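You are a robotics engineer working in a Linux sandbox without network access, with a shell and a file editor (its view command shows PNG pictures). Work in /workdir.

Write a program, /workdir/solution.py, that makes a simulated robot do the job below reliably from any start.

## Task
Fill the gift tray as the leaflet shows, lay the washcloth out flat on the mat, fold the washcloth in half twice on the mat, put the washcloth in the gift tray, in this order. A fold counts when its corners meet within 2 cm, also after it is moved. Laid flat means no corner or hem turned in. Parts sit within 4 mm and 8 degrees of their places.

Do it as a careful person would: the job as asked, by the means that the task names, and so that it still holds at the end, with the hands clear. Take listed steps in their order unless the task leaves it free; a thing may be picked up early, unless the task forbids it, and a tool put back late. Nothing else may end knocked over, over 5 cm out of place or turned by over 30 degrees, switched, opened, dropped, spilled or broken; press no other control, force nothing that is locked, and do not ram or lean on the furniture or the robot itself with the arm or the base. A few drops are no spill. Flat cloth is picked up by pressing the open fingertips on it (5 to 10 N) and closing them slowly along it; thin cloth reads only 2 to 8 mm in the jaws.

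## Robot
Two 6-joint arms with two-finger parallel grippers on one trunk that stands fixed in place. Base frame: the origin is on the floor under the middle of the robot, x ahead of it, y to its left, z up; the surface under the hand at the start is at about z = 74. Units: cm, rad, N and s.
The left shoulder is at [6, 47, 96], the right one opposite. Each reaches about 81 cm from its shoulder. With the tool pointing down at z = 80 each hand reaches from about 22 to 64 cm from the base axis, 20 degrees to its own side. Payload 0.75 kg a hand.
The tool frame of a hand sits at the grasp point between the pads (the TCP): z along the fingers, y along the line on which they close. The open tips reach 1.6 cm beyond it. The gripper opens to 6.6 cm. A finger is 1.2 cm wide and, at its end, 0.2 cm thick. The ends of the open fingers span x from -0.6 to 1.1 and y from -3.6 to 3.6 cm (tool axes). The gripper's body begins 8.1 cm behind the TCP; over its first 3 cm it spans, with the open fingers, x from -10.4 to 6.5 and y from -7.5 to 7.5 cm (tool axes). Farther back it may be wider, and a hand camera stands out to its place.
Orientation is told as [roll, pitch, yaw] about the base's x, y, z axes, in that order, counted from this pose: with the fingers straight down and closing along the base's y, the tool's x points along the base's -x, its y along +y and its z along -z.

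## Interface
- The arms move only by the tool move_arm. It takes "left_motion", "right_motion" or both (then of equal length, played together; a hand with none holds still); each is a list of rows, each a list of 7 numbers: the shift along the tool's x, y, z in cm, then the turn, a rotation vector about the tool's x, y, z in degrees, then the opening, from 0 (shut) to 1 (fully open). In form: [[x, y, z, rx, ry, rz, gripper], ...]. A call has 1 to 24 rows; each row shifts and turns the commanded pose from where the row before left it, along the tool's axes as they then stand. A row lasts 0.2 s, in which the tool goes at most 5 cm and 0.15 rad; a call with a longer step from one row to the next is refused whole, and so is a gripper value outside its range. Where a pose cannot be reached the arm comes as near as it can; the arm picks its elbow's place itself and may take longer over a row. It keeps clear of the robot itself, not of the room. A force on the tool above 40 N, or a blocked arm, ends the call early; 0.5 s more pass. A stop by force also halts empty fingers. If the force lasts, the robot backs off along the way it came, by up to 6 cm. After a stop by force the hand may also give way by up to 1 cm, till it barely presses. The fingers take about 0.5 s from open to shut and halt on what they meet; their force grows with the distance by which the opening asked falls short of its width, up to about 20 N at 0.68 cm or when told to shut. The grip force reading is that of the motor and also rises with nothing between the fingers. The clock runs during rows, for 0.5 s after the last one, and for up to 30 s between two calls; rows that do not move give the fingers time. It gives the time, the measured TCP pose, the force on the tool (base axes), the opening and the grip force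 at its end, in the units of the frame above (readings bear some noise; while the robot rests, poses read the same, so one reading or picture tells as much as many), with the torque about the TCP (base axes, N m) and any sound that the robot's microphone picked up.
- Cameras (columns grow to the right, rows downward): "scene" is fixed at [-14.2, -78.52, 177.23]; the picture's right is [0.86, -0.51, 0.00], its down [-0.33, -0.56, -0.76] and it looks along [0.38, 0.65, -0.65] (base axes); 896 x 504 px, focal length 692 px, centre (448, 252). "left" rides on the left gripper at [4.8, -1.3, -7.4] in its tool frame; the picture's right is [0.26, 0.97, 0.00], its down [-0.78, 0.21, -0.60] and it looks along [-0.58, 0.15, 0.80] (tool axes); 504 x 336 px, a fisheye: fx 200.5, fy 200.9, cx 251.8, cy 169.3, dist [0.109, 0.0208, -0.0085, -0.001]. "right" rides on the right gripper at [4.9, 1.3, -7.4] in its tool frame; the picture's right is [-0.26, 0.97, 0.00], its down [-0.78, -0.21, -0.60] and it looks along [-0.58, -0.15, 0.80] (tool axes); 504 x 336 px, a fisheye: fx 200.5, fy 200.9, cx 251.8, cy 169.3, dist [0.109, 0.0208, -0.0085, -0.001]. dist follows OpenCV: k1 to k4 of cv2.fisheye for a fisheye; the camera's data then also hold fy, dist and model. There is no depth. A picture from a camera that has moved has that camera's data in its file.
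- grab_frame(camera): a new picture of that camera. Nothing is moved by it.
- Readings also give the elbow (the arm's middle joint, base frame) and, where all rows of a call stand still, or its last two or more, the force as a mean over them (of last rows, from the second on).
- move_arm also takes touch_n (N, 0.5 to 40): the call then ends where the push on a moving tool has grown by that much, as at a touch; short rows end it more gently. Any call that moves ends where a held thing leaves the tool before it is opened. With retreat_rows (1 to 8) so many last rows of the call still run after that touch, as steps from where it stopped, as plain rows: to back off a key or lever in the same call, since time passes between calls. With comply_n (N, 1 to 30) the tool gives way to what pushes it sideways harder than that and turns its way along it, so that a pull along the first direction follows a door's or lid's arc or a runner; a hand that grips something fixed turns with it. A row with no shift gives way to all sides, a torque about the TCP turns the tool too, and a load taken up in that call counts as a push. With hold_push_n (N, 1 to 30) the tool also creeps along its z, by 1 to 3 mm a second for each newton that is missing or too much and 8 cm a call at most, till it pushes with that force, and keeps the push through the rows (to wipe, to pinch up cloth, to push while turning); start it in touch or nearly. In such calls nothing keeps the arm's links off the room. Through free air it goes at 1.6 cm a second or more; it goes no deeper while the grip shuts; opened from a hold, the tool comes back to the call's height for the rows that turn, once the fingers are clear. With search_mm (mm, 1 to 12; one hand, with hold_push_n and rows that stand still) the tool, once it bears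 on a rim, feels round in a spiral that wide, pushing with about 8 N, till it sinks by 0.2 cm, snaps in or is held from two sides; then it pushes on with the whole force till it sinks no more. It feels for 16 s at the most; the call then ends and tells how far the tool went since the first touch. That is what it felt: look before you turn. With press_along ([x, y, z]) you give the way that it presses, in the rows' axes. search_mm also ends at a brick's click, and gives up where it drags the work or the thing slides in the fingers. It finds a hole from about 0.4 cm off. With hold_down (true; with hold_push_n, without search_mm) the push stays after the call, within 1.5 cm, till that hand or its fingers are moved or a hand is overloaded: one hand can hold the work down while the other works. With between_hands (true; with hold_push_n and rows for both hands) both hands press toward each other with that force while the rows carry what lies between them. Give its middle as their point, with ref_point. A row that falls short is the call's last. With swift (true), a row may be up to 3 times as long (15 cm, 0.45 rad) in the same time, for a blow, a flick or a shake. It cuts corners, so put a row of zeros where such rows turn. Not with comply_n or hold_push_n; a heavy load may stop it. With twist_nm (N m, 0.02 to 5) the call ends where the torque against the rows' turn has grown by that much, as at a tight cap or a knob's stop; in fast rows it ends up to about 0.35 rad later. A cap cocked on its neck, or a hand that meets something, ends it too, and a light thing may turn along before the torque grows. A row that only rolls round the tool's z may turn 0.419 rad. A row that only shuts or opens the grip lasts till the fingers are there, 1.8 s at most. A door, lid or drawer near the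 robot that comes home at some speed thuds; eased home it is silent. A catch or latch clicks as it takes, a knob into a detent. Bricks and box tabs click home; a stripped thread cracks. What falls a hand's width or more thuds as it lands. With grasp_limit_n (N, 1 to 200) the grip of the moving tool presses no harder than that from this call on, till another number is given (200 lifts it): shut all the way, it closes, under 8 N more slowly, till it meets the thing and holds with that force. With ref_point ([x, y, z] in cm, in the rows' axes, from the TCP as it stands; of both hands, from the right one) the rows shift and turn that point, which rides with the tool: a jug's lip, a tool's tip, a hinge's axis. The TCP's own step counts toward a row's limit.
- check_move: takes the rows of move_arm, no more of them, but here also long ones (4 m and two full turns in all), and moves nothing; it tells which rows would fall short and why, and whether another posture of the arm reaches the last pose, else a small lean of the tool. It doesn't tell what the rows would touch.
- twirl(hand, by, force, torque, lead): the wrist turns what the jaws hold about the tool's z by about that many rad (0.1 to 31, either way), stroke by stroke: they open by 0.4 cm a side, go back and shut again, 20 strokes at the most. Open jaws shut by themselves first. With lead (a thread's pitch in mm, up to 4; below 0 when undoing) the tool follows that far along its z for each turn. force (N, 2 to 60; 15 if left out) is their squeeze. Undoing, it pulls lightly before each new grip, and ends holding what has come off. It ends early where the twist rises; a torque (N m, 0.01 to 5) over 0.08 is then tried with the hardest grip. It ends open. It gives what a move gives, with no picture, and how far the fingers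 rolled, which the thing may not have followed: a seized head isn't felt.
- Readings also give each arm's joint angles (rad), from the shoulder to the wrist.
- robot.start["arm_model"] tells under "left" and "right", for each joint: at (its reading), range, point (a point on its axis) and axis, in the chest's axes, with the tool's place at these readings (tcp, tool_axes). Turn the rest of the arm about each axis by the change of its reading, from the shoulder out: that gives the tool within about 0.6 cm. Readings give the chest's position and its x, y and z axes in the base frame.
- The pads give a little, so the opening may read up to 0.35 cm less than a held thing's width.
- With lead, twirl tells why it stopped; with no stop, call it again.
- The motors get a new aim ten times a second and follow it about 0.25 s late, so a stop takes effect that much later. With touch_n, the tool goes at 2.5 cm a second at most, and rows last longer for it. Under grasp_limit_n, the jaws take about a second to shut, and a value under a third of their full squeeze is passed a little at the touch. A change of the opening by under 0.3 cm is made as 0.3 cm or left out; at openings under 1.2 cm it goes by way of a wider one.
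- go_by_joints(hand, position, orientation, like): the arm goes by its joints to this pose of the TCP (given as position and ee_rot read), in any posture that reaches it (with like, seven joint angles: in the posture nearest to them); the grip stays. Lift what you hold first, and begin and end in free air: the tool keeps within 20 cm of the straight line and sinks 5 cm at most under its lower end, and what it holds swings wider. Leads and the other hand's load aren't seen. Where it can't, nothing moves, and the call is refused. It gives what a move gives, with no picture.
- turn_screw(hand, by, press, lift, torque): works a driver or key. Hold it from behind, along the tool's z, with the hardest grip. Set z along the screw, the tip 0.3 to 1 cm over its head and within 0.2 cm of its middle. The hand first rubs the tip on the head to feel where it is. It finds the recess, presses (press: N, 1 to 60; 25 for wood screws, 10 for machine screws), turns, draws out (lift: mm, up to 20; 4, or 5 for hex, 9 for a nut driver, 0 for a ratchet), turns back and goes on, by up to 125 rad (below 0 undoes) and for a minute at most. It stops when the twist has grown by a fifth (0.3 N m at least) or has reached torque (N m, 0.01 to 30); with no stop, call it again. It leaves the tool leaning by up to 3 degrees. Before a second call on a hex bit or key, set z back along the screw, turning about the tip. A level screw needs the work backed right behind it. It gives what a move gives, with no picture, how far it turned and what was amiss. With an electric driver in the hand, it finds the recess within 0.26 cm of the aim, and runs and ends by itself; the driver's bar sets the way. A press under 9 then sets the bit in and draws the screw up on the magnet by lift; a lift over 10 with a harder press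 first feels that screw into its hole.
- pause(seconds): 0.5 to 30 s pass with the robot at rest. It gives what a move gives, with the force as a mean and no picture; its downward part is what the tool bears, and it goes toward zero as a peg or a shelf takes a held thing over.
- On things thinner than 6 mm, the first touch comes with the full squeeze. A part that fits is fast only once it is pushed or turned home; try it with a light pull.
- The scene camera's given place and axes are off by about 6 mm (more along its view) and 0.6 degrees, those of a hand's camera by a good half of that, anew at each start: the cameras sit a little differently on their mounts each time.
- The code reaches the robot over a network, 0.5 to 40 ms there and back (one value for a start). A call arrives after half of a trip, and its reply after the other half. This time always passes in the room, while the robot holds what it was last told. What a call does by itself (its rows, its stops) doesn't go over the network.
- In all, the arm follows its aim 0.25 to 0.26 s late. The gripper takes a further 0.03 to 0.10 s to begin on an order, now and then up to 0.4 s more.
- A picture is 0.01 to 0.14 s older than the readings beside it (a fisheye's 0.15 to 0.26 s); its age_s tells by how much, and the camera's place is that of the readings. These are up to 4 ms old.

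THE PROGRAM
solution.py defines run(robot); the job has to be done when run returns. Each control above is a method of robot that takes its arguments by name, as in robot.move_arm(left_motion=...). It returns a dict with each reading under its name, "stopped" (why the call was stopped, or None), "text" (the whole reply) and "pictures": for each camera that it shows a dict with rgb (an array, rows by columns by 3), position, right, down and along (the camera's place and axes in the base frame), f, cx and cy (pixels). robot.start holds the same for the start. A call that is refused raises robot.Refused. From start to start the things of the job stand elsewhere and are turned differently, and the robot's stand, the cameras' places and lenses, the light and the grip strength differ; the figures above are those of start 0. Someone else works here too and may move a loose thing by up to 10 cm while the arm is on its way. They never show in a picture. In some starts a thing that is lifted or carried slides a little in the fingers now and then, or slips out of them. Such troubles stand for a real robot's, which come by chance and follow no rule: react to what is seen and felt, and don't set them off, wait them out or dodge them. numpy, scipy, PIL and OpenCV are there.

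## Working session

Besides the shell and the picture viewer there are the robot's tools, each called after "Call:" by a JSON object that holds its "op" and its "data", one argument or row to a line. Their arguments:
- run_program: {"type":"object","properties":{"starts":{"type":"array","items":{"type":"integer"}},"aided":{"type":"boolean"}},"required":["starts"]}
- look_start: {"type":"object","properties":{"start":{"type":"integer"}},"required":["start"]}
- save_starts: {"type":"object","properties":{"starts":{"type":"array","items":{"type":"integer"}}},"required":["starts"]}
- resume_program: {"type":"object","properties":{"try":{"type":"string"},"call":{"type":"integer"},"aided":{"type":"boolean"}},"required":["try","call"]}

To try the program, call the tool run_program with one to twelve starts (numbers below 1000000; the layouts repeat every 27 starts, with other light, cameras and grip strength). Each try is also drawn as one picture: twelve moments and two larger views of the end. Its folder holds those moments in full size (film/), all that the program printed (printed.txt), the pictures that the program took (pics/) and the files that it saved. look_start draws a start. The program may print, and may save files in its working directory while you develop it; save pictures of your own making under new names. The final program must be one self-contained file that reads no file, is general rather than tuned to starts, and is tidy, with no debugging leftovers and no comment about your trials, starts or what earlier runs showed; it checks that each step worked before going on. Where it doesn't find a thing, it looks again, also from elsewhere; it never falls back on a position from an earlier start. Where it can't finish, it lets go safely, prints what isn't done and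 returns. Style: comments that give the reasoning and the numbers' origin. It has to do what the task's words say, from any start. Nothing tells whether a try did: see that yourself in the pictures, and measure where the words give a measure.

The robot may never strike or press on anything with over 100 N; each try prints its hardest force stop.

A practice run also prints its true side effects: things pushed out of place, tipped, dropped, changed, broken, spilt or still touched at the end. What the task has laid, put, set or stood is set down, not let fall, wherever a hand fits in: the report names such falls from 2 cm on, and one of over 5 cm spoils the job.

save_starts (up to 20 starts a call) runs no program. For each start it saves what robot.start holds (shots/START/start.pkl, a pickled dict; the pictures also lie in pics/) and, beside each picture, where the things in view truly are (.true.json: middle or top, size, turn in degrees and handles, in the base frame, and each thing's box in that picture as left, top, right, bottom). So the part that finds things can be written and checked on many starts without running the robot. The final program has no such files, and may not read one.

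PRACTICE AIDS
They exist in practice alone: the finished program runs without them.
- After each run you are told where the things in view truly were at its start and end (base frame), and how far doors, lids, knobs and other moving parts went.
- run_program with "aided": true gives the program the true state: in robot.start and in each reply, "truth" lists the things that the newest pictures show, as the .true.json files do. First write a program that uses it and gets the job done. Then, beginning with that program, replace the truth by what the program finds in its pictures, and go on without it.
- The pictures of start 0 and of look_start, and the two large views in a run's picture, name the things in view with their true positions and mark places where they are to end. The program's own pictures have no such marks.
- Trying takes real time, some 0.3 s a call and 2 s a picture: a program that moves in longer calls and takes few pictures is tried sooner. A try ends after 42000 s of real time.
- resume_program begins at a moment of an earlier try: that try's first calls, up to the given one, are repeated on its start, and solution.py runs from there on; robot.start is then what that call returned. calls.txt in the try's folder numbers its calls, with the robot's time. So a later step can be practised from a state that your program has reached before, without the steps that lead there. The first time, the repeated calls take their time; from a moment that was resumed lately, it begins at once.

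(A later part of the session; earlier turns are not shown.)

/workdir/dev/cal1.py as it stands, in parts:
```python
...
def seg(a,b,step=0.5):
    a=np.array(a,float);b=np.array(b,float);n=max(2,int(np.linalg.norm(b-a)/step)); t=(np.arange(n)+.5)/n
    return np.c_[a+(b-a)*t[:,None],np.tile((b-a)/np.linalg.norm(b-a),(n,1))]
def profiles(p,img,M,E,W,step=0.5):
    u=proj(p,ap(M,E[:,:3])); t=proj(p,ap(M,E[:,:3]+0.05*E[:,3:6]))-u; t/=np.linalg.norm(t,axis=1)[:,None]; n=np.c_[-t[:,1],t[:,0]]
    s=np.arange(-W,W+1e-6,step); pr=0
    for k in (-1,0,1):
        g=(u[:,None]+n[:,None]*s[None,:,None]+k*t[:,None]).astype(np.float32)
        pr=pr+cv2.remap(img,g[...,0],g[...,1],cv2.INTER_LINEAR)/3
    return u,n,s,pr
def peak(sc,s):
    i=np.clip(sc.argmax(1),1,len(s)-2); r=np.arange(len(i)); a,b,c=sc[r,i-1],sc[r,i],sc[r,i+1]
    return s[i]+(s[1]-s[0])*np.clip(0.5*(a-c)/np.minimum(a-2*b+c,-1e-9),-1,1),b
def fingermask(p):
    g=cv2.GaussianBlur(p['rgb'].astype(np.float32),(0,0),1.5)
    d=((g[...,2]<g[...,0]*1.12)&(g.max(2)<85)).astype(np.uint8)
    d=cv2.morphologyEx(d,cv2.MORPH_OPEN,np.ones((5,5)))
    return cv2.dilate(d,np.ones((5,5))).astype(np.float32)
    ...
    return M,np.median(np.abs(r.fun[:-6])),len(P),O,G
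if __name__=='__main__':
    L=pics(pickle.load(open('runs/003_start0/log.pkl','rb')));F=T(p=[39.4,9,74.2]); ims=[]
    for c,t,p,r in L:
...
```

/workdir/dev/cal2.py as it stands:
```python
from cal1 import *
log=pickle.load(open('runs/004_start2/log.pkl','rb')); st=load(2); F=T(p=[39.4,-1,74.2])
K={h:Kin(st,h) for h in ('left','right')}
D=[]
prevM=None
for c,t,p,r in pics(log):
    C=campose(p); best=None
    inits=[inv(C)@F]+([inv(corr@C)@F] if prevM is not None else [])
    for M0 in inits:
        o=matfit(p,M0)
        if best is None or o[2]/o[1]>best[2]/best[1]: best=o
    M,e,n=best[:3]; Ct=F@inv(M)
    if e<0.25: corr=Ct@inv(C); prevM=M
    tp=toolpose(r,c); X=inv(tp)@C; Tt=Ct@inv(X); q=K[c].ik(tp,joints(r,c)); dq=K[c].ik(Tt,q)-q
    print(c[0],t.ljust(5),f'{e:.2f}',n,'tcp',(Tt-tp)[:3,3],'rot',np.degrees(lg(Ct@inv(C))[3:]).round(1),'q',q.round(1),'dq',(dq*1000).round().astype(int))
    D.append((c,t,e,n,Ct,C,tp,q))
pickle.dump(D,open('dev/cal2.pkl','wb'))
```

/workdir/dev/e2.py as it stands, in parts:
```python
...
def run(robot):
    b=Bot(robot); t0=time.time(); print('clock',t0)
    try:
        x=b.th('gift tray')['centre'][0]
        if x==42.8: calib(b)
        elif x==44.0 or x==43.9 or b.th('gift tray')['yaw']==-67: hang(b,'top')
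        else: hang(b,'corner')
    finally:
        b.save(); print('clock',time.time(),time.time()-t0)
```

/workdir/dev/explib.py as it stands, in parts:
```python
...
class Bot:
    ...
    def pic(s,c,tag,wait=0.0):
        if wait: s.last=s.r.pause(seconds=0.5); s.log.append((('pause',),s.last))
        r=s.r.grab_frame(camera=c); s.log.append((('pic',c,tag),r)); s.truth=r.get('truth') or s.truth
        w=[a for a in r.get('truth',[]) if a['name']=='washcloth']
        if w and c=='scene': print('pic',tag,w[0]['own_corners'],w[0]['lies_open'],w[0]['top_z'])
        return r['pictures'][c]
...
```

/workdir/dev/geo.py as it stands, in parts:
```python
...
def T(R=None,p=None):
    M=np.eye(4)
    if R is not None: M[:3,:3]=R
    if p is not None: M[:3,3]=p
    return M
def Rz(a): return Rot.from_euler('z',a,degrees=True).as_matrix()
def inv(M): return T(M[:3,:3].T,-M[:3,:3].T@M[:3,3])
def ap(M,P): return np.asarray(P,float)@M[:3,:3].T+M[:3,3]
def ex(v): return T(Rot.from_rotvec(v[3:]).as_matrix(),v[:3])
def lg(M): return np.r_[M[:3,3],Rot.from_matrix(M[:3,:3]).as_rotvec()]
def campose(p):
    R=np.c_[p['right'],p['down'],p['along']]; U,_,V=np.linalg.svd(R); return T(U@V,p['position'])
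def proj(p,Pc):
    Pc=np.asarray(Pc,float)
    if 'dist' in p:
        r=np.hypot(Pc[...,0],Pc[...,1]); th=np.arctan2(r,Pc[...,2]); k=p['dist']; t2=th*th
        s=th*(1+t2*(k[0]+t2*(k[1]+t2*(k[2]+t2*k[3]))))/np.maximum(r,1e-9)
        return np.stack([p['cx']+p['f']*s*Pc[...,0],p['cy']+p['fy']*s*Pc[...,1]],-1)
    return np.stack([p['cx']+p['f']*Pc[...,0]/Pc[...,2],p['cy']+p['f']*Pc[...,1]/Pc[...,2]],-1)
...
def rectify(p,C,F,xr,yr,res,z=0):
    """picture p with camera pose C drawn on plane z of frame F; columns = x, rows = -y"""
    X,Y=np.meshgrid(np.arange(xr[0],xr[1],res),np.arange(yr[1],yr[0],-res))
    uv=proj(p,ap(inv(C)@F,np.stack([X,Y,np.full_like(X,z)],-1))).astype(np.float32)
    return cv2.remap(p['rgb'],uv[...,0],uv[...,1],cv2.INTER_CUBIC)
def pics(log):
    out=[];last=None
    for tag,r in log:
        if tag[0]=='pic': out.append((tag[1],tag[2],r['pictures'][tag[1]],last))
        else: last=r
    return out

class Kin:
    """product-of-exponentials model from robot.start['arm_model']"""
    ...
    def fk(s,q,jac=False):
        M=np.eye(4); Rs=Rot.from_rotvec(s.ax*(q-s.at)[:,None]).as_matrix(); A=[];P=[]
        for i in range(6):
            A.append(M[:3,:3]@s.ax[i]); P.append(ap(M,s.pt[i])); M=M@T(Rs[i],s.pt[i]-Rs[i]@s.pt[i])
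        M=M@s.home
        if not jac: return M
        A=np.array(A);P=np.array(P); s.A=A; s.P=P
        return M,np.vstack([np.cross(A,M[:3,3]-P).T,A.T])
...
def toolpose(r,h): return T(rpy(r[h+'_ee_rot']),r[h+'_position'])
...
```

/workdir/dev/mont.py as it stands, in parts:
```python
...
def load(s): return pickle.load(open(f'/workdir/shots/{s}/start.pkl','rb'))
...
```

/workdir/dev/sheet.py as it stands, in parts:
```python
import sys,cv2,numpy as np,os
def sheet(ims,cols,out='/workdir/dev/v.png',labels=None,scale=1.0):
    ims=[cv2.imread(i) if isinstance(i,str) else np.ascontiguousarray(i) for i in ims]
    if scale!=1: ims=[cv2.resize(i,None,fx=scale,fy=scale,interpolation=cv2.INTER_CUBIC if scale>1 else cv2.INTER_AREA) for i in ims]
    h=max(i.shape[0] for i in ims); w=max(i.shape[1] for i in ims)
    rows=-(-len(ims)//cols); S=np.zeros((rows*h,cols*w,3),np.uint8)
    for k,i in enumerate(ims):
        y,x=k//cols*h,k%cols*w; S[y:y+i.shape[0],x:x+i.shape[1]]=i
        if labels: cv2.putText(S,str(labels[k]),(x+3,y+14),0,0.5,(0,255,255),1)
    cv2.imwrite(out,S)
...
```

```bash
cd /workdir; echo $PYTHONPATH; python3 dev/cal2.py
```

```text
l early 0.10 982 tcp [ 0.14  0.66 -0.25] rot [-1.6  4.2  5.5] q [ 0.9  0.4  1.6 -0.   0.9  0.1] dq [-34   1   5  74  15  32]
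l cal   0.10 997 tcp [ 0.19  0.5  -0.38] rot [-2.1  3.6  3.9] q [ 0.9  0.4  1.6 -0.   0.9  0.1] dq [-34   1  12  78  -3   1]
l cal   0.11 982 tcp [ 0.19  0.5  -0.38] rot [-2.   3.6  4. ] q [0.9 0.4 1.6 0.  0.9 0.1] dq [-34   2  11  78  -3   1]
l cal   0.09 1001 tcp [ 0.21  0.47 -0.38] rot [-2.1  3.6  3.9] q [0.9 0.4 1.6 0.  0.9 0.1] dq [-34   2  11  78  -3   2]
l early 0.11 941 tcp [ 0.16  0.41 -0.32] rot [-2.4  3.8  5.5] q [ 0.9  0.4  1.6  0.   1.  -0.8] dq [-35   0  12  78  -5  31]
l cal   0.12 953 tcp [ 0.21  0.39 -0.33] rot [-2.1  3.5  3.8] q [ 0.9  0.4  1.6  0.   1.  -0.8] dq [-35   3   8  77  -3   2]
l cal   0.12 935 tcp [ 0.23  0.4  -0.33] rot [-2.1  3.6  3.7] q [ 0.9  0.4  1.5 -0.   1.  -0.8] dq [-35   3   8  77  -2   1]
l cal   0.12 963 tcp [ 0.2   0.39 -0.32] rot [-2.1  3.5  3.9] q [ 0.9  0.4  1.6 -0.   1.  -0.8] dq [-35   3   8  77  -2   2]
l early 0.08 985 tcp [ 0.04  0.59 -0.3 ] rot [-1.3  3.4  1.9] q [ 1.1  0.5  1.5 -0.   1.1  1.1] dq [-33  -6  22  72  -7 -29]
l cal   0.09 975 tcp [-0.12  0.49 -0.3 ] rot [-1.5  3.9  3.9] q [ 1.1  0.5  1.5 -0.   1.1  1.1] dq [-31  -6  22  78  -7   5]
l cal   0.09 957 tcp [-0.12  0.49 -0.29] rot [-1.4  3.8  4. ] q [ 1.1  0.5  1.5 -0.   1.1  1.1] dq [-31  -6  22  78  -7   4]
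l cal   0.09 997 tcp [-0.08  0.48 -0.33] rot [-1.4  3.9  3.8] q [ 1.1  0.5  1.5 -0.   1.1  1.1] dq [-31  -5  21  78  -6   5]
l early 0.12 1010 tcp [-0.26  0.08 -0.57] rot [-2.6  3.5  5.2] q [ 0.8  0.4  1.4  0.   1.2 -1.3] dq [-23   4  14  70  -6  51]
l cal   0.12 1030 tcp [ 0.17  0.3  -0.3 ] rot [-2.8  3.3  3.2] q [ 0.8  0.4  1.4  0.   1.2 -1.3] dq [-35   4   5  76  -1   3]
l cal   0.13 1008 tcp [ 0.2   0.28 -0.29] rot [-2.8  3.3  3.2] q [ 0.8  0.4  1.4  0.   1.2 -1.3] dq [-35   5   3  76   0   4]
l cal   0.13 1016 tcp [ 0.18  0.29 -0.31] rot [-2.8  3.3  3.1] q [ 0.8  0.4  1.4  0.   1.2 -1.3] dq [-35   4   5  77  -1   3]
l early 0.11 839 tcp [0.8  1.02 0.1 ] rot [-2.5  4.3  5.3] q [ 0.9  0.6  1.4 -0.   0.5 -2.1] dq [-33  -4  -2  78  22  29]
l cal   0.11 829 tcp [ 0.92  0.61 -0.23] rot [-2.6  3.5  4. ] q [ 0.9  0.6  1.4 -0.   0.5 -2.1] dq [-31  10 -11  85   7   1]
l cal   0.10 844 tcp [ 0.91  0.58 -0.25] rot [-2.5  3.5  4.1] q [ 0.9  0.7  1.4 -0.   0.5 -2.1] dq [-31  10 -12  85   7   0]
l cal   0.12 821 tcp [ 0.94  0.61 -0.24] rot [-2.6  3.5  3.9] q [ 0.9  0.6  1.4  0.   0.5 -2.1] dq [-31  10 -10  86   6  -1]
l early 0.11 993 tcp [ 0.09  0.08 -0.63] rot [-2.3  2.8  1.5] q [ 0.9  0.2  1.6 -0.   1.4 -0.1] dq [-35   1  21  65 -24 -21]
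l cal   0.11 996 tcp [-0.2   0.34 -0.35] rot [-2.1  3.6  2.9] q [ 0.9  0.2  1.6 -0.   1.4 -0.1] dq [-38  -5  21  74  -6   0]
l cal   0.12 1020 tcp [-0.19  0.36 -0.34] rot [-2.2  3.7  2.8] q [ 0.9  0.1  1.6  0.   1.4 -0.1] dq [-39  -6  22  75  -6  -1]
l cal   0.12 963 tcp [-0.21  0.37 -0.35] rot [-2.2  3.7  3. ] q [ 0.9  0.2  1.6 -0.   1.4 -0.1] dq [-39  -6  22  75  -6  -2]
l early 0.10 904 tcp [-0.46  0.54  0.92] rot [-1.9  3.   6.2] q [ 0.9  0.5  1.6  0.   1.  -0.7] dq [-27 -32  23  72  17  42]
l cal   0.10 847 tcp [ 0.1   0.37 -0.34] rot [-1.9  3.1  4.4] q [ 0.9  0.6  1.6  0.   1.  -0.7] dq [-34   5   6  74  -1   3]
l cal   0.10 846 tcp [ 0.1   0.39 -0.32] rot [-2.   3.1  4.4] q [ 0.9  0.5  1.6 -0.   1.  -0.7] dq [-34   4   6  74  -1   4]
l cal   0.09 827 tcp [ 0.07  0.38 -0.34] rot [-1.9  3.   4.5] q [ 0.9  0.6  1.6  0.   1.  -0.7] dq [-34   5   7  74  -2   3]
r early 0.12 826 tcp [-0.44 -0.56  0.54] rot [ 4.2  3.5 -4.4] q [ 0.9  0.4  1.7 -0.   0.9  0.1] dq [-32 -39  48 103 -29  -1]
r cal   0.12 830 tcp [-0.29  0.05  0.31] rot [ 4.5  3.  -3.4] q [ 0.9  0.4  1.7 -0.   0.9  0.1] dq [-27 -24  35 104 -41 -14]
r cal   0.13 842 tcp [-0.26  0.04  0.35] rot [ 4.5  3.  -3.4] q [ 0.9  0.4  1.6 -0.   0.9  0.1] dq [-27 -24  34 104 -40 -14]
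r cal   0.14 849 tcp [-0.29  0.04  0.32] rot [ 4.4  3.  -3.6] q [ 0.9  0.4  1.7 -0.   0.9  0.1] dq [-27 -24  35 103 -40 -13]
r early 0.12 787 tcp [-0.41  0.06  0.36] rot [ 5.2  3.6 -5.7] q [ 0.9  0.4  1.6 -0.   1.  -0.8] dq [-30 -31  44 110 -48  25]
r cal   0.10 764 tcp [-0.37  0.01  0.31] rot [ 4.5  3.3 -3.2] q [ 0.9  0.4  1.6 -0.   1.  -0.8] dq [-30 -26  38 106 -38 -17]
r cal   0.11 773 tcp [-0.39  0.    0.32] rot [ 4.5  3.2 -3.3] q [ 0.9  0.4  1.6 -0.   1.  -0.8] dq [-29 -27  39 105 -39 -16]
r cal   0.12 719 tcp [-0.37  0.02  0.3 ] rot [ 4.5  3.3 -3.1] q [ 0.9  0.4  1.5 -0.   1.  -0.8] dq [-29 -26  36 105 -37 -17]
r early 0.09 879 tcp [-0.26  0.09  0.36] rot [ 3.7  3.2 -0.7] q [ 1.1  0.5  1.5 -0.   1.1  1.1] dq [-28 -24  31  93 -36 -54]
r cal   0.09 903 tcp [-0.45  0.28  0.34] rot [ 4.   3.8 -3.3] q [ 1.1  0.5  1.5 -0.   1.1  1.1] dq [-25 -21  28 101 -36 -11]
r cal   0.09 908 tcp [-0.45  0.27  0.34] rot [ 3.9  3.8 -3.3] q [ 1.1  0.5  1.5 -0.   1.1  1.1] dq [-25 -22  29 100 -37 -10]
r cal   0.10 913 tcp [-0.47  0.27  0.34] rot [ 3.9  3.8 -3.3] q [ 1.1  0.5  1.5 -0.   1.1  1.1] dq [-25 -22  28 100 -36  -9]
r early 0.11 685 tcp [-0.84  0.34  0.01] rot [ 5.2  3.4 -5.1] q [ 0.8  0.4  1.4 -0.   1.2 -1.3] dq [-21 -27  48 104 -42  40]
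r cal   0.11 673 tcp [-0.33 -0.01  0.24] rot [ 5.1  2.9 -2.4] q [ 0.8  0.4  1.4 -0.   1.2 -1.3] dq [-34 -27  41 106 -39 -20]
r cal   0.13 679 tcp [-0.35 -0.01  0.24] rot [ 5.1  2.9 -2.4] q [ 0.8  0.4  1.4 -0.   1.2 -1.3] dq [-34 -27  41 106 -38 -19]
r cal   0.11 625 tcp [-0.29 -0.01  0.23] rot [ 5.2  2.8 -2.3] q [ 0.8  0.4  1.4 -0.   1.2 -1.3] dq [-34 -27  40 106 -39 -19]
r early 0.12 615 tcp [ 0.31 -1.45  1.1 ] rot [ 3.9  4.6 -5.9] q [ 0.9  0.6  1.4 -0.   0.5 -2.1] dq [-36 -45  42 102   3  25]
r cal   0.13 596 tcp [ 0.53 -0.71  0.44] rot [ 4.4  2.7 -3.7] q [ 0.9  0.6  1.4 -0.   0.5 -2.1] dq [-31 -22  36 116 -42 -28]
r cal   0.11 595 tcp [ 0.54 -0.68  0.47] rot [ 4.3  2.7 -3.8] q [ 0.9  0.7  1.4 -0.   0.5 -2.1] dq [-31 -22  36 114 -41 -26]
r cal   0.12 553 tcp [ 0.57 -0.69  0.47] rot [ 4.4  2.7 -3.6] q [ 0.9  0.7  1.4 -0.   0.5 -2.1] dq [-31 -22  36 116 -42 -28]
r early 0.14 781 tcp [-0.36  0.67 -0.28] rot [4.7 2.4 0.8] q [ 0.9  0.2  1.6 -0.   1.4 -0.1] dq [-25 -14  30  86 -55 -55]
r cal   0.14 730 tcp [-0.73  0.23  0.16] rot [ 5.   3.7 -1.9] q [ 0.9  0.2  1.6 -0.   1.4 -0.1] dq [-34 -29  37 106 -37 -19]
r cal   0.14 682 tcp [-0.73  0.26  0.15] rot [ 5.   3.6 -1.9] q [ 0.9  0.1  1.6 -0.   1.4 -0.1] dq [-33 -29  37 105 -37 -19]
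r cal   0.14 704 tcp [-0.71  0.25  0.19] rot [ 4.9  3.7 -2. ] q [ 0.9  0.2  1.6 -0.   1.4 -0.1] dq [-34 -28  35 105 -36 -18]
r early 0.11 727 tcp [-0.7   0.01  0.79] rot [ 4.2  2.8 -4.8] q [ 0.9  0.5  1.6 -0.   1.  -0.7] dq [-26 -40  44 103 -27   1]
r cal   0.10 727 tcp [-0.41  0.18  0.17] rot [ 4.4  2.7 -4. ] q [ 0.9  0.5  1.6 -0.   1.  -0.7] dq [-28 -22  35 103 -40 -16]
r cal   0.11 734 tcp [-0.41  0.15  0.19] rot [ 4.4  2.6 -4. ] q [ 0.9  0.5  1.6 -0.   1.  -0.7] dq [-28 -23  37 103 -41 -16]
r cal   0.11 703 tcp [-0.41  0.18  0.19] rot [ 4.4  2.6 -4.1] q [ 0.9  0.6  1.6 -0.   1.  -0.7] dq [-28 -23  36 104 -41 -16]
```

```bash
cd /workdir; cat > dev/cal3.py <<'E'
from cal1 import *
st=load(2); D=pickle.load(open('dev/cal2.pkl','rb'))
for h in ('left','right'):
    K=Kin(st,h); d=[x for x in D if x[0]==h and x[1]=='cal']
    def grav(q):
        M,J=K.fk(q,True); P=K.P; A=K.A
        com=[(P[1]+P[2])/2,(P[2]+P[4])/2,(P[4]+M[:3,3])/2]; m=[0.8,0.8,0.9]; first=[1,2,4]
        t=np.zeros(6)
        for c,mm,f in zip(com,m,first):
            for j in range(f+1): t[j]+=A[j]@np.cross(c-P[j],[0,0,-9.81*mm])/100
        return t
    for name,free in (('off+cam',range(12)),('+sag',range(16)),('+base',list(range(12))+list(range(16,22))),('+all',range(22))):
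        free=list(free)
        def res(y):
            x=np.zeros(22); x[free]=y; out=[]
            for c,t,e,n,Ct,C,tp,q in d:
                dq=x[:6].copy(); dq[[1,2,3,4]]+=x[12:16]*grav(q)[[1,2,3,4]]
                Cm=ex(x[16:22])@K.fk(q+dq)@ex(x[6:12])@inv(tp)@C
                e=lg(inv(Cm)@Ct); out.append(np.r_[e[:3]*10,e[3:]*300])
            return np.r_[np.ravel(out),(x/np.r_[[.05]*6,[.3]*3,[.006]*3,[.01]*4,[.3]*3,[.01]*3])[free]*0.3]
        r=least_squares(res,np.zeros(len(free))); e=r.fun[:-len(free)].reshape(-1,6); x=np.zeros(22); x[free]=r.x
        print(h,name,'rms mm',e[:,:3].std(0),'deg',np.degrees(e[:,3:].std(0)/300),'\n    off',(x[:6]*1000).round(),'cam',x[6:9],np.degrees(x[9:12]),'sag',x[12:16]*1000,'base',x[16:19],np.degrees(x[19:]))
    print(grav(d[0][7]), lg(inv(d[0][6])@d[0][5]))
E
python3 dev/cal3.py
```

```text
left off+cam rms mm [0.56 0.22 0.39] deg [0.08 0.07 0.04] 
    off [-31.  -5.   7.  77.   7.   6.] cam [0.09 0.22 0.37] [-0.11  0.03 -0.  ] sag [0. 0. 0. 0.] base [0. 0. 0.] [0. 0. 0.]
left +sag rms mm [0.54 0.22 0.36] deg [0.09 0.06 0.04] 
    off [-31.  -9.   6.  77.   7.   6.] cam [0.09 0.22 0.36] [-0.1   0.02 -0.  ] sag [ 0.54  0.53  0.92 -5.39] base [0. 0. 0.] [0. 0. 0.]
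left +base rms mm [0.23 0.1  0.17] deg [0.03 0.02 0.02] 
    off [-24.  -2.   1.  71.  11.  16.] cam [0.09 0.15 0.4 ] [-0.07  0.1  -0.01] sag [0. 0. 0. 0.] base [ 0.01 -0.1   0.09] [-0.24  0.11 -0.01]
left +all rms mm [0.23 0.1  0.16] deg [0.02 0.02 0.02] 
    off [-23.  -4.   7.  71.  12.  16.] cam [0.09 0.15 0.33] [-0.07  0.08 -0.01] sag [-0.02 -1.68  0.26 -1.4 ] base [-0.01 -0.05 -0.06] [-0.18  0.16  0.05]
[0.   7.04 3.72 0.   0.23 0.  ] [ 4.82 -1.34 -7.38 -0.54 -0.42  1.27]
right off+cam rms mm [0.87 0.57 0.92] deg [0.07 0.07 0.07] 
    off [-29. -20.  31. 103. -37. -14.] cam [ 0.1   0.09 -0.09] [-0.05 -0.12 -0.01] sag [0. 0. 0. 0.] base [0. 0. 0.] [0. 0. 0.]
right +sag rms mm [0.83 0.57 0.72] deg [0.07 0.06 0.07] 
    off [-29. -34.  23. 102. -36. -14.] cam [ 0.09  0.08 -0.08] [-0.07 -0.12 -0.01] sag [  1.82   2.12  -0.2  -11.44] base [0. 0. 0.] [0. 0. 0.]
right +base rms mm [0.38 0.16 0.18] deg [0.06 0.08 0.04] 
    off [-17.  -6.   4.  92. -22.  -8.] cam [0.06 0.1  0.03] [-0.04 -0.04 -0.01] sag [0. 0. 0. 0.] base [-0.25  0.48  0.24] [ 0.48  0.26 -0.61]
right +all rms mm [0.38 0.17 0.2 ] deg [0.04 0.08 0.04] 
    off [-16. -14.   9.  92. -22.  -8.] cam [ 0.06  0.1  -0.04] [-0.05 -0.06 -0.01] sag [ 0.48 -0.54  1.14 -4.85] base [-0.27  0.46  0.11] [ 0.41  0.32 -0.68]
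[0.   6.98 3.69 0.01 0.22 0.  ] [ 4.86  1.24 -7.41 -0.45 -0.58  1.76]
```

```bash
cd /workdir
cat > dev/meas.py <<'E'
from cal1 import *
L=pics(pickle.load(open('runs/003_start0/log.pkl','rb')))
def rect(w,h,z,step=0.3,c=(0,0)):
    P=[(c[0]-w/2,c[1]-h/2,z),(c[0]+w/2,c[1]-h/2,z),(c[0]+w/2,c[1]+h/2,z),(c[0]-w/2,c[1]+h/2,z)]
    return np.vstack([seg(P[i],P[(i+1)%4],step) for i in range(4)])
def circ(x,y,r,z,n=40):
    a=np.arange(n)*2*np.pi/n; return np.c_[x+r*np.cos(a),y+r*np.sin(a),np.full(n,z),-np.sin(a),np.cos(a),0*a]
def fit(p,M,E,Ws,pw=1):
    img=cv2.GaussianBlur(p['rgb'].astype(np.float32),(0,0),0.7); fm=fingermask(p)*(p['rgb'].astype(int)[...,0]<p['rgb'][...,2]*1.25); fm=cv2.dilate(fm.astype(np.float32),np.ones((5,5)))
    M0=M.copy()
    for W in Ws:
        u,n,s,pr=profiles(p,img,M,E,W); f=profiles(p,fm,M,E,W)[3]
        d=np.linalg.norm(np.gradient(pr,axis=1),axis=2)*(f==0)*np.exp(-(s/W)**2); o,v=peak(d,s); ok=(v>2)&(u>4).all(1)&(u<[500,332]).all(1)
        P=E[ok,:3];U=(u+n*o[:,None])[ok];N=n[ok]
        r=least_squares(lambda x:np.r_[((proj(p,ap(M@ex(x),P))-U)*N).sum(1),lg(inv(M0)@M@ex(x))*np.r_[[1.]*3,[20]*3]*pw],np.zeros(6),loss='cauchy',f_scale=W/5); M=M@ex(r.x)
    print(np.median(abs(r.fun)),len(P),lg(inv(M0)@M)); return M
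def grid(im,xr,yr,res):
    im=im[:,:,::-1].copy()
    for x in range(int(np.ceil(xr[0])),int(xr[1])+1):
        u=int(round((x-xr[0])/res)); cv2.line(im,(u,0),(u,8),(255,0,0),1); cv2.putText(im,str(x),(u-6,20),0,0.4,(255,0,0),1)
    for y in range(int(np.ceil(yr[0])),int(yr[1])+1):
        v=int(round((yr[1]-y)/res)); cv2.line(im,(0,v),(8,v),(255,0,0),1); cv2.putText(im,str(y),(10,v+4),0,0.4,(255,0,0),1)
    return im
if __name__=='__main__':
    ims=[]
    for c,t,p,r in L:
        if t in('ins90','ins84'):
            F=T(Rz(-87),[23.1,39.9,74]); M=fit(p,inv(campose(p))@F,rect(19.8,5.8,3),(14,8,5,3,2,2),2)
            ims.append(grid(rectify(p,inv(M),np.eye(4),(-11,11),(-4,4),0.02,3),(-11,11),(-4,4),0.02))
        if t in('tray90_88',):
            F=T(Rz(-111),[37.8,-21.3,74.1]); M=fit(p,inv(campose(p))@F,rect(21.2,27.6,2.4),(20,14,8,5,3,2,2))
            ims.append(grid(rectify(p,inv(M),np.eye(4),(-11,11),(4,15),0.02,2.4),(-11,11),(4,15),0.02))
    cv2.imwrite('dev/v.png',np.vstack([i[:,:1100] for i in ims]))
E
python3 dev/meas.py
```

```text
0.08126393107587915 250 [ 0.17 -0.49 -1.8  -0.02  0.01 -0.03]
0.08572032928546444 124 [ 0.88 -0.21 -4.37 -0.01 -0.24 -0.07]
0.0428307584972081 113 [ 0.41 -0.17 -3.83 -0.13 -0.2  -0.08]
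```

View /workdir/dev/v.png

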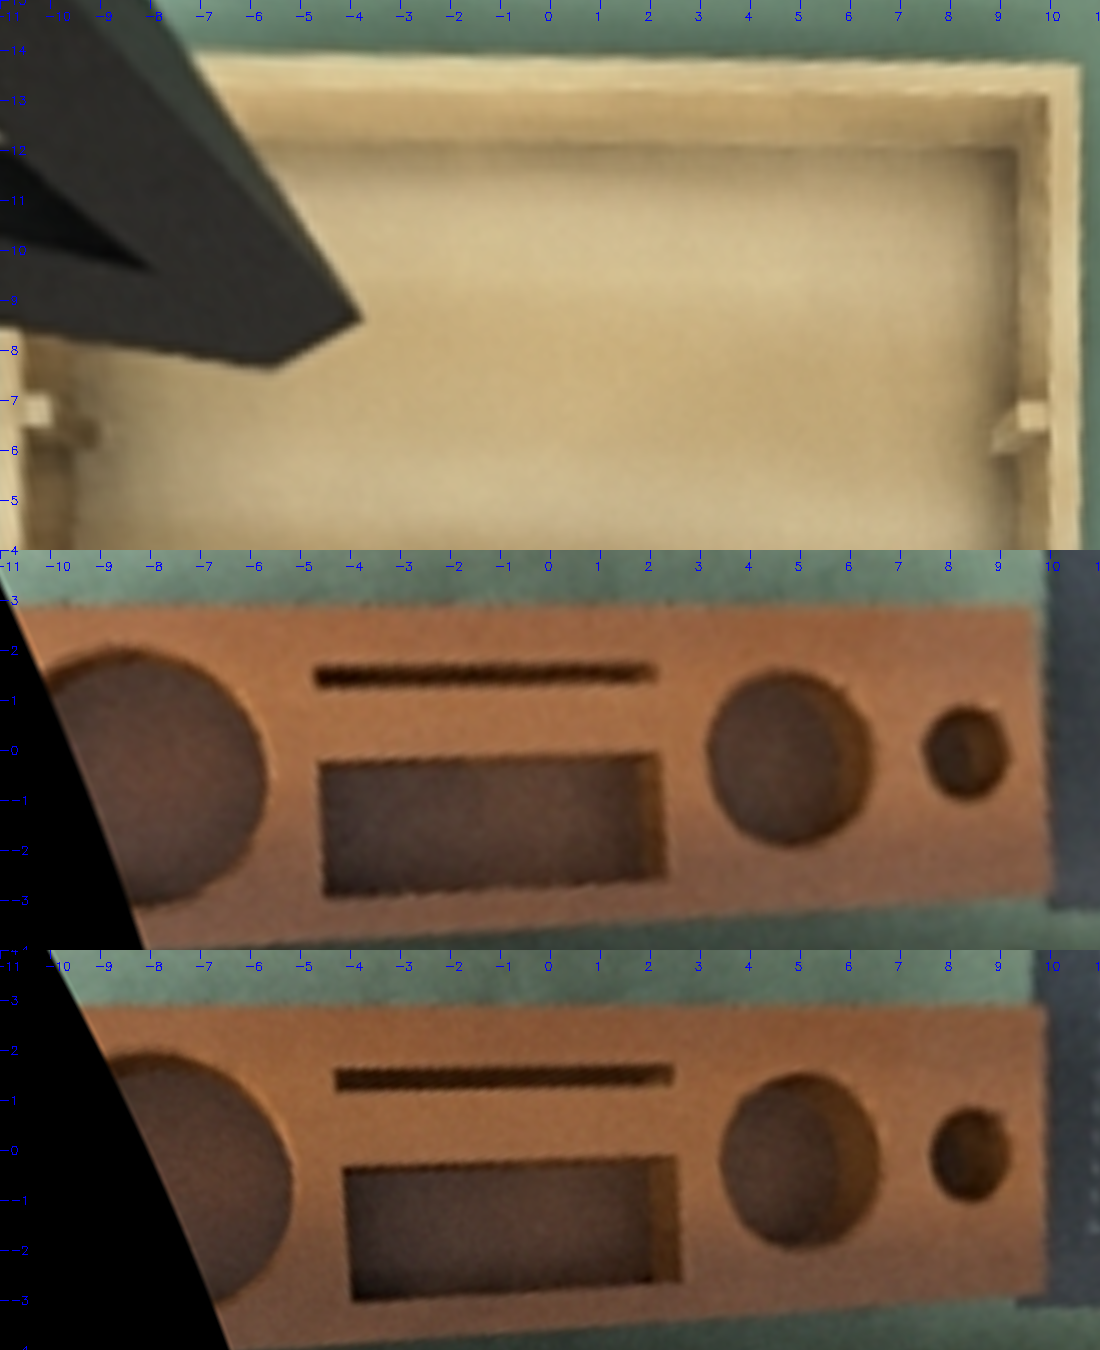

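```bash
cd /workdir; cat > dev/truth.py <<'E'
import json
def truth(s):
    d={}
    for c in ('left','right','scene'):
        for a in json.load(open(f'/workdir/shots/{s%27}/pics/000_{c}.true.json'))['things']:
            d[a['name']+('_goal' if 'top' in a and a['name']=='gift tray' else '')]=a
    if 'mat' not in d: d['mat']={'top':[49.4,9,74.2],'guess':1}
    return d
E
python3 - <<'E'
import sys; sys.path.insert(0,'dev')
from geo import *; from mont import load; from truth import truth; from sheet import sheet
np.set_printoptions(precision=2,suppress=True,linewidth=200)
ims=[]
for s in range(27):
    t=truth(s); im=np.full((200,330,3),255,np.uint8)
    f=lambda P:np.int32(np.c_[(60-P[:,1])*2.5,(85-P[:,0])*2.5])
    def box(c,sz,yaw,col):
        P=np.array([[-1,-1,0],[1,-1,0],[1,1,0],[-1,1,0]])*[sz[0]/2,sz[1]/2,0]@Rz(yaw).T+c; cv2.polylines(im,[f(P)],True,col,1)
    box(t['mat']['top'],(38,38),0,(150,0,0))
    for n,col in (('gift tray',(0,150,200)),('wooden insert',(0,50,150)),('card rest',(200,0,200)),('leaflet',(0,0,0))):
        if n in t: box(t[n]['centre'],t[n]['size'],t[n]['yaw'],col)
    box(t['gift tray_goal']['top'],(19.6,19.4),t['gift tray']['yaw'],(0,200,0))
    cv2.circle(im,tuple(f(np.array([t['washcloth']['centre']]))[0].tolist()),22,(100,100,255),1)
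    for y in (47,-47): cv2.circle(im,tuple(f(np.array([[6,y]]))[0].tolist()),int(59*2.5),(200,200,200),1)
    cv2.putText(im,str(s),(3,15),0,0.5,(0,0,0),1); ims.append(im)
sheet(ims,5)
# colours
from collections import defaultdict
S=defaultdict(list)
for s in range(40):
    t=truth(s); p=load(s)['pictures']['scene']; C=inv(campose(p)); img=cv2.GaussianBlur(p['rgb'],(0,0),0.7).astype(float)
    def col(P):
        u=proj(p,ap(C,np.atleast_2d(P))).round().astype(int); u=u[(u>=0).all(1)&(u<[896,504]).all(1)]; return np.median(img[u[:,1],u[:,0]],0)
    g=np.random.default_rng(0).uniform(-1,1,(200,3))*[1,1,0]
    tab=col(np.r_[g*6+[55,58,74],g*6+[68,-55,74],g*6+[66,45,74]])
    S['table'].append(tab/tab[1]);S['tableG'].append(tab)
    for n,P in (('mat',g*14+t['mat']['top']),('cloth',g*4+t['washcloth']['centre']),('tray',g*8+t['gift tray']['centre']),('insert',(g*[9,2.8,0])@Rz(t['wooden insert']['yaw']).T+t['wooden insert']['centre']+[0,0,1.5]),('candle',t['lavender candle']['centre']),('soap',t['honey soap']['centre']),('plate',g*[8,20,0]+[3,0,83])):
        S[n].append(col(P)/tab)
for n,v in S.items():
    v=np.array(v); L=np.log(v+1e-3); ch=np.c_[L[:,0]-L[:,1],L[:,2]-L[:,1],L.mean(1)]
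    print(n,np.percentile(ch,[10,50,90],axis=0).T.ravel())
E
```

```text
Traceback (most recent call last):
  File "<stdin>", line 13, in <module>
KeyError: 'gift tray_goal'
```

View /workdir/dev/v.png

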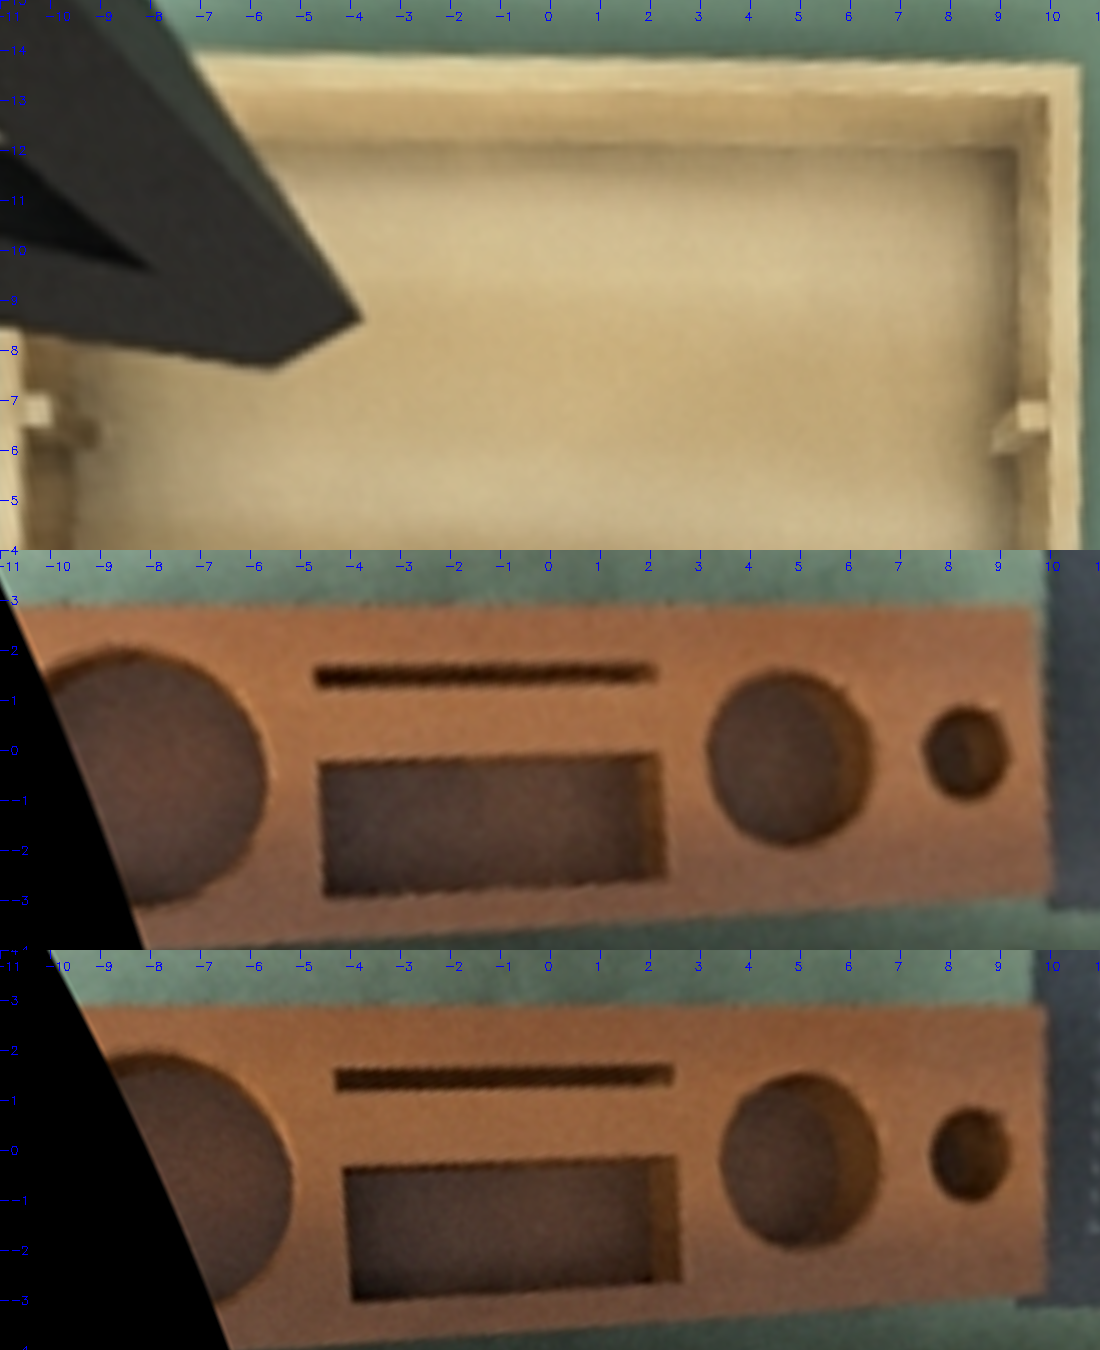

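```bash
cd /workdir; cat > dev/lay.py <<'E'
from geo import *; from mont import load; from truth import truth; from sheet import sheet
np.set_printoptions(precision=2,suppress=True,linewidth=200)
ims=[]
for s in range(27):
    t=truth(s); im=np.full((170,300,3),255,np.uint8)
    f=lambda P:np.int32(np.c_[(58-P[:,1])*2.3,(85-P[:,0])*2.3])
    def box(c,sz,yaw,col):
        P=np.array([[-1,-1,0],[1,-1,0],[1,1,0],[-1,1,0]])*[sz[0]/2,sz[1]/2,0]@Rz(yaw).T+c; cv2.polylines(im,[f(P)],True,col,1)
    box(t['mat']['top'],(38,38),0,(150,0,0))
    for n,col in (('gift tray',(0,150,200)),('wooden insert',(0,50,150)),('card rest',(200,0,200)),('leaflet',(0,0,0))):
        if n in t: box(t[n]['centre'],t[n]['size'],t[n]['yaw'],col)
    box(np.array(t['gift tray']['centre'])+Rz(t['gift tray']['yaw'])@[0,10.2,0],(19.8,5.8),t['gift tray']['yaw'],(0,200,0))
    cv2.circle(im,tuple(f(np.array([t['washcloth']['centre']]))[0].tolist()),20,(100,100,255),1)
    for y in (47,-47): cv2.circle(im,tuple(f(np.array([[6,y]]))[0].tolist()),int(59*2.3),(200,200,200),1)
    cv2.putText(im,str(s),(3,15),0,0.5,(0,0,0),1); ims.append(im)
sheet(ims,5)
from collections import defaultdict
S=defaultdict(list)
for s in range(40):
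    t=truth(s); p=load(s)['pictures']['scene']; C=inv(campose(p)); img=cv2.GaussianBlur(p['rgb'],(0,0),0.7).astype(float)
    def col(P):
        u=proj(p,ap(C,np.atleast_2d(P))).round().astype(int); u=u[(u>=0).all(1)&(u<[896,504]).all(1)]; return np.median(img[u[:,1],u[:,0]],0)
    g=np.random.default_rng(0).uniform(-1,1,(200,3))*[1,1,0]
    tab=col(np.r_[g*6+[55,58,74],g*6+[68,-55,74],g*6+[66,45,74]])
    S['table'].append(tab)
    for n,P in (('mat',g*14+t['mat']['top']),('cloth',g*4+t['washcloth']['centre']),('tray',g*8+t['gift tray']['centre']),('insert',(g*[9,2.8,0])@Rz(t['wooden insert']['yaw']).T+t['wooden insert']['centre']+[0,0,1.5]),('candle',t['lavender candle']['centre']),('soap',t['honey soap']['centre']),('plate',g*[8,20,0]+[3,0,83])):
        S[n].append(col(P)/tab)
for n,v in S.items():
    v=np.array(v); L=np.log(v+1e-3); ch=np.c_[L[:,0]-L[:,1],L[:,2]-L[:,1],L[:,1]]
    print(n,np.nanpercentile(ch,[15,50,85],axis=0).T.ravel())
E
python3 dev/lay.py
```

```text
table [-0.21 -0.16 -0.12 -0.22 -0.17 -0.13  4.99  5.16  5.26]
mat [ 0.04  0.07  0.13  0.14  0.21  0.22 -0.8  -0.71 -0.6 ]
cloth [ 0.39  0.63  0.68 -0.04 -0.02  0.03 -0.53 -0.39 -0.3 ]
tray [ 0.31  0.36  0.38 -0.16 -0.12 -0.09 -0.1  -0.02  0.07]
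insert [ 0.24  0.48  0.59 -0.31 -0.2   0.11 -1.01 -0.67 -0.5 ]
candle [ 0.39  0.43  0.49  0.44  0.53  0.56 -0.62 -0.42 -0.14]
soap [ 0.25  0.35  0.4  -0.8  -0.67 -0.44 -0.29 -0.06  0.26]
plate [ 0.16  0.19  0.21  0.14  0.16  0.18 -0.94 -0.79 -0.69]
```

View /workdir/dev/v.png

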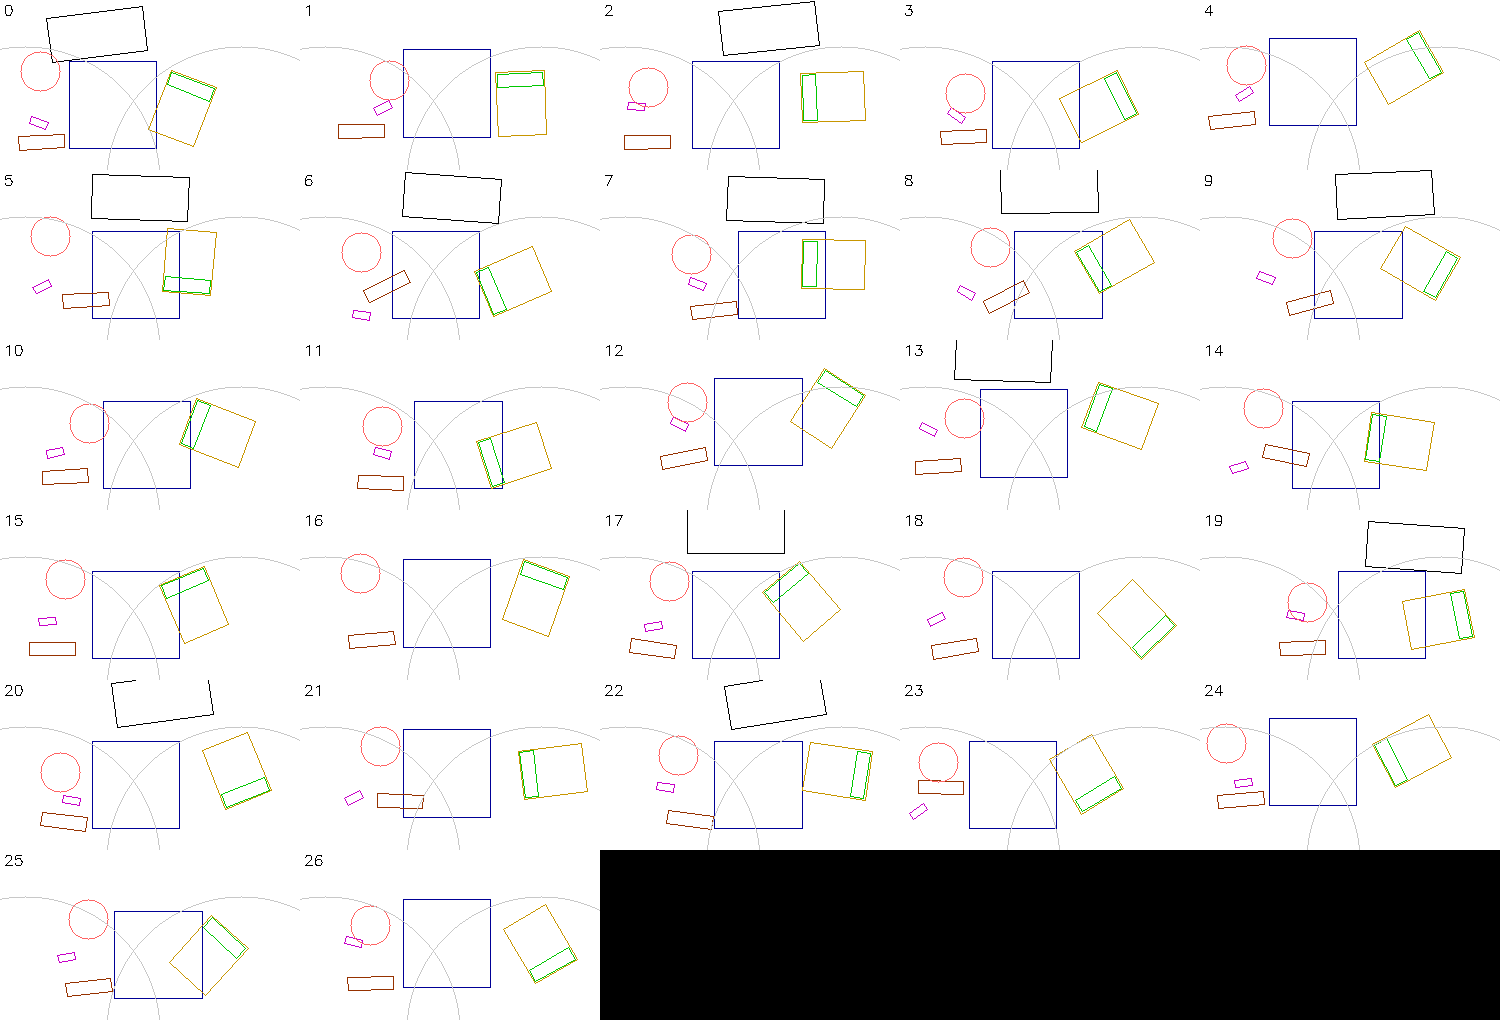

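```bash
cd /workdir
python3 - <<'E'
import sys; sys.path.insert(0,'dev')
from geo import *; from mont import load; from sheet import sheet
np.set_printoptions(precision=2,suppress=True,linewidth=200)
for h in ('left','right'):
    A=[]
    for s in range(40):
        st=load(s); p=st['pictures'][h]; A.append(np.r_[lg(inv(toolpose(st,h))@campose(p)),p['f'],p['fy'],p['cx'],p['cy'],p['dist'],p['rgb'].shape[:2],st[h+'_position'],st[h+'_ee_rot'],st['chest position'],st[h+'_gripper_width']])
    A=np.array(A); print(h,'\n',A.min(0),'\n',A.max(0))
ims=[load(s)['pictures'][h]['rgb'][:,:,::-1] for s in range(18,28) for h in ('left','right')]
sheet(ims,5,scale=0.7)
E
```

```text
left 
 [  4.78  -1.38  -7.43  -0.55  -0.42   1.26 200.5  200.9  251.8  169.3    0.11   0.02  -0.01  -0.   336.   504.    27.44  -1.3   95.92   0.     0.01  -0.01  -0.02  -0.02  95.98   6.59] 
 [  4.95  -1.19  -7.35  -0.54  -0.41   1.27 200.5  200.9  251.8  169.3    0.11   0.02  -0.01  -0.   336.   504.    43.84  38.81 108.69   0.02   0.02  -0.     0.02   0.02  96.03   6.61]
right 
 [  4.8    1.23  -7.44  -0.45  -0.59   1.76 200.5  200.9  251.8  169.3    0.11   0.02  -0.01  -0.   336.   504.    28.4  -68.8   98.47  -0.02   0.01  -0.    -0.02  -0.02  95.98   6.59] 
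 [  5.06   1.39  -7.28  -0.45  -0.58   1.76 200.5  200.9  251.8  169.3    0.11   0.02  -0.01  -0.   336.   504.    43.51  -3.21 108.77   0.02   0.02   0.01   0.02   0.02  96.03   6.61]
```

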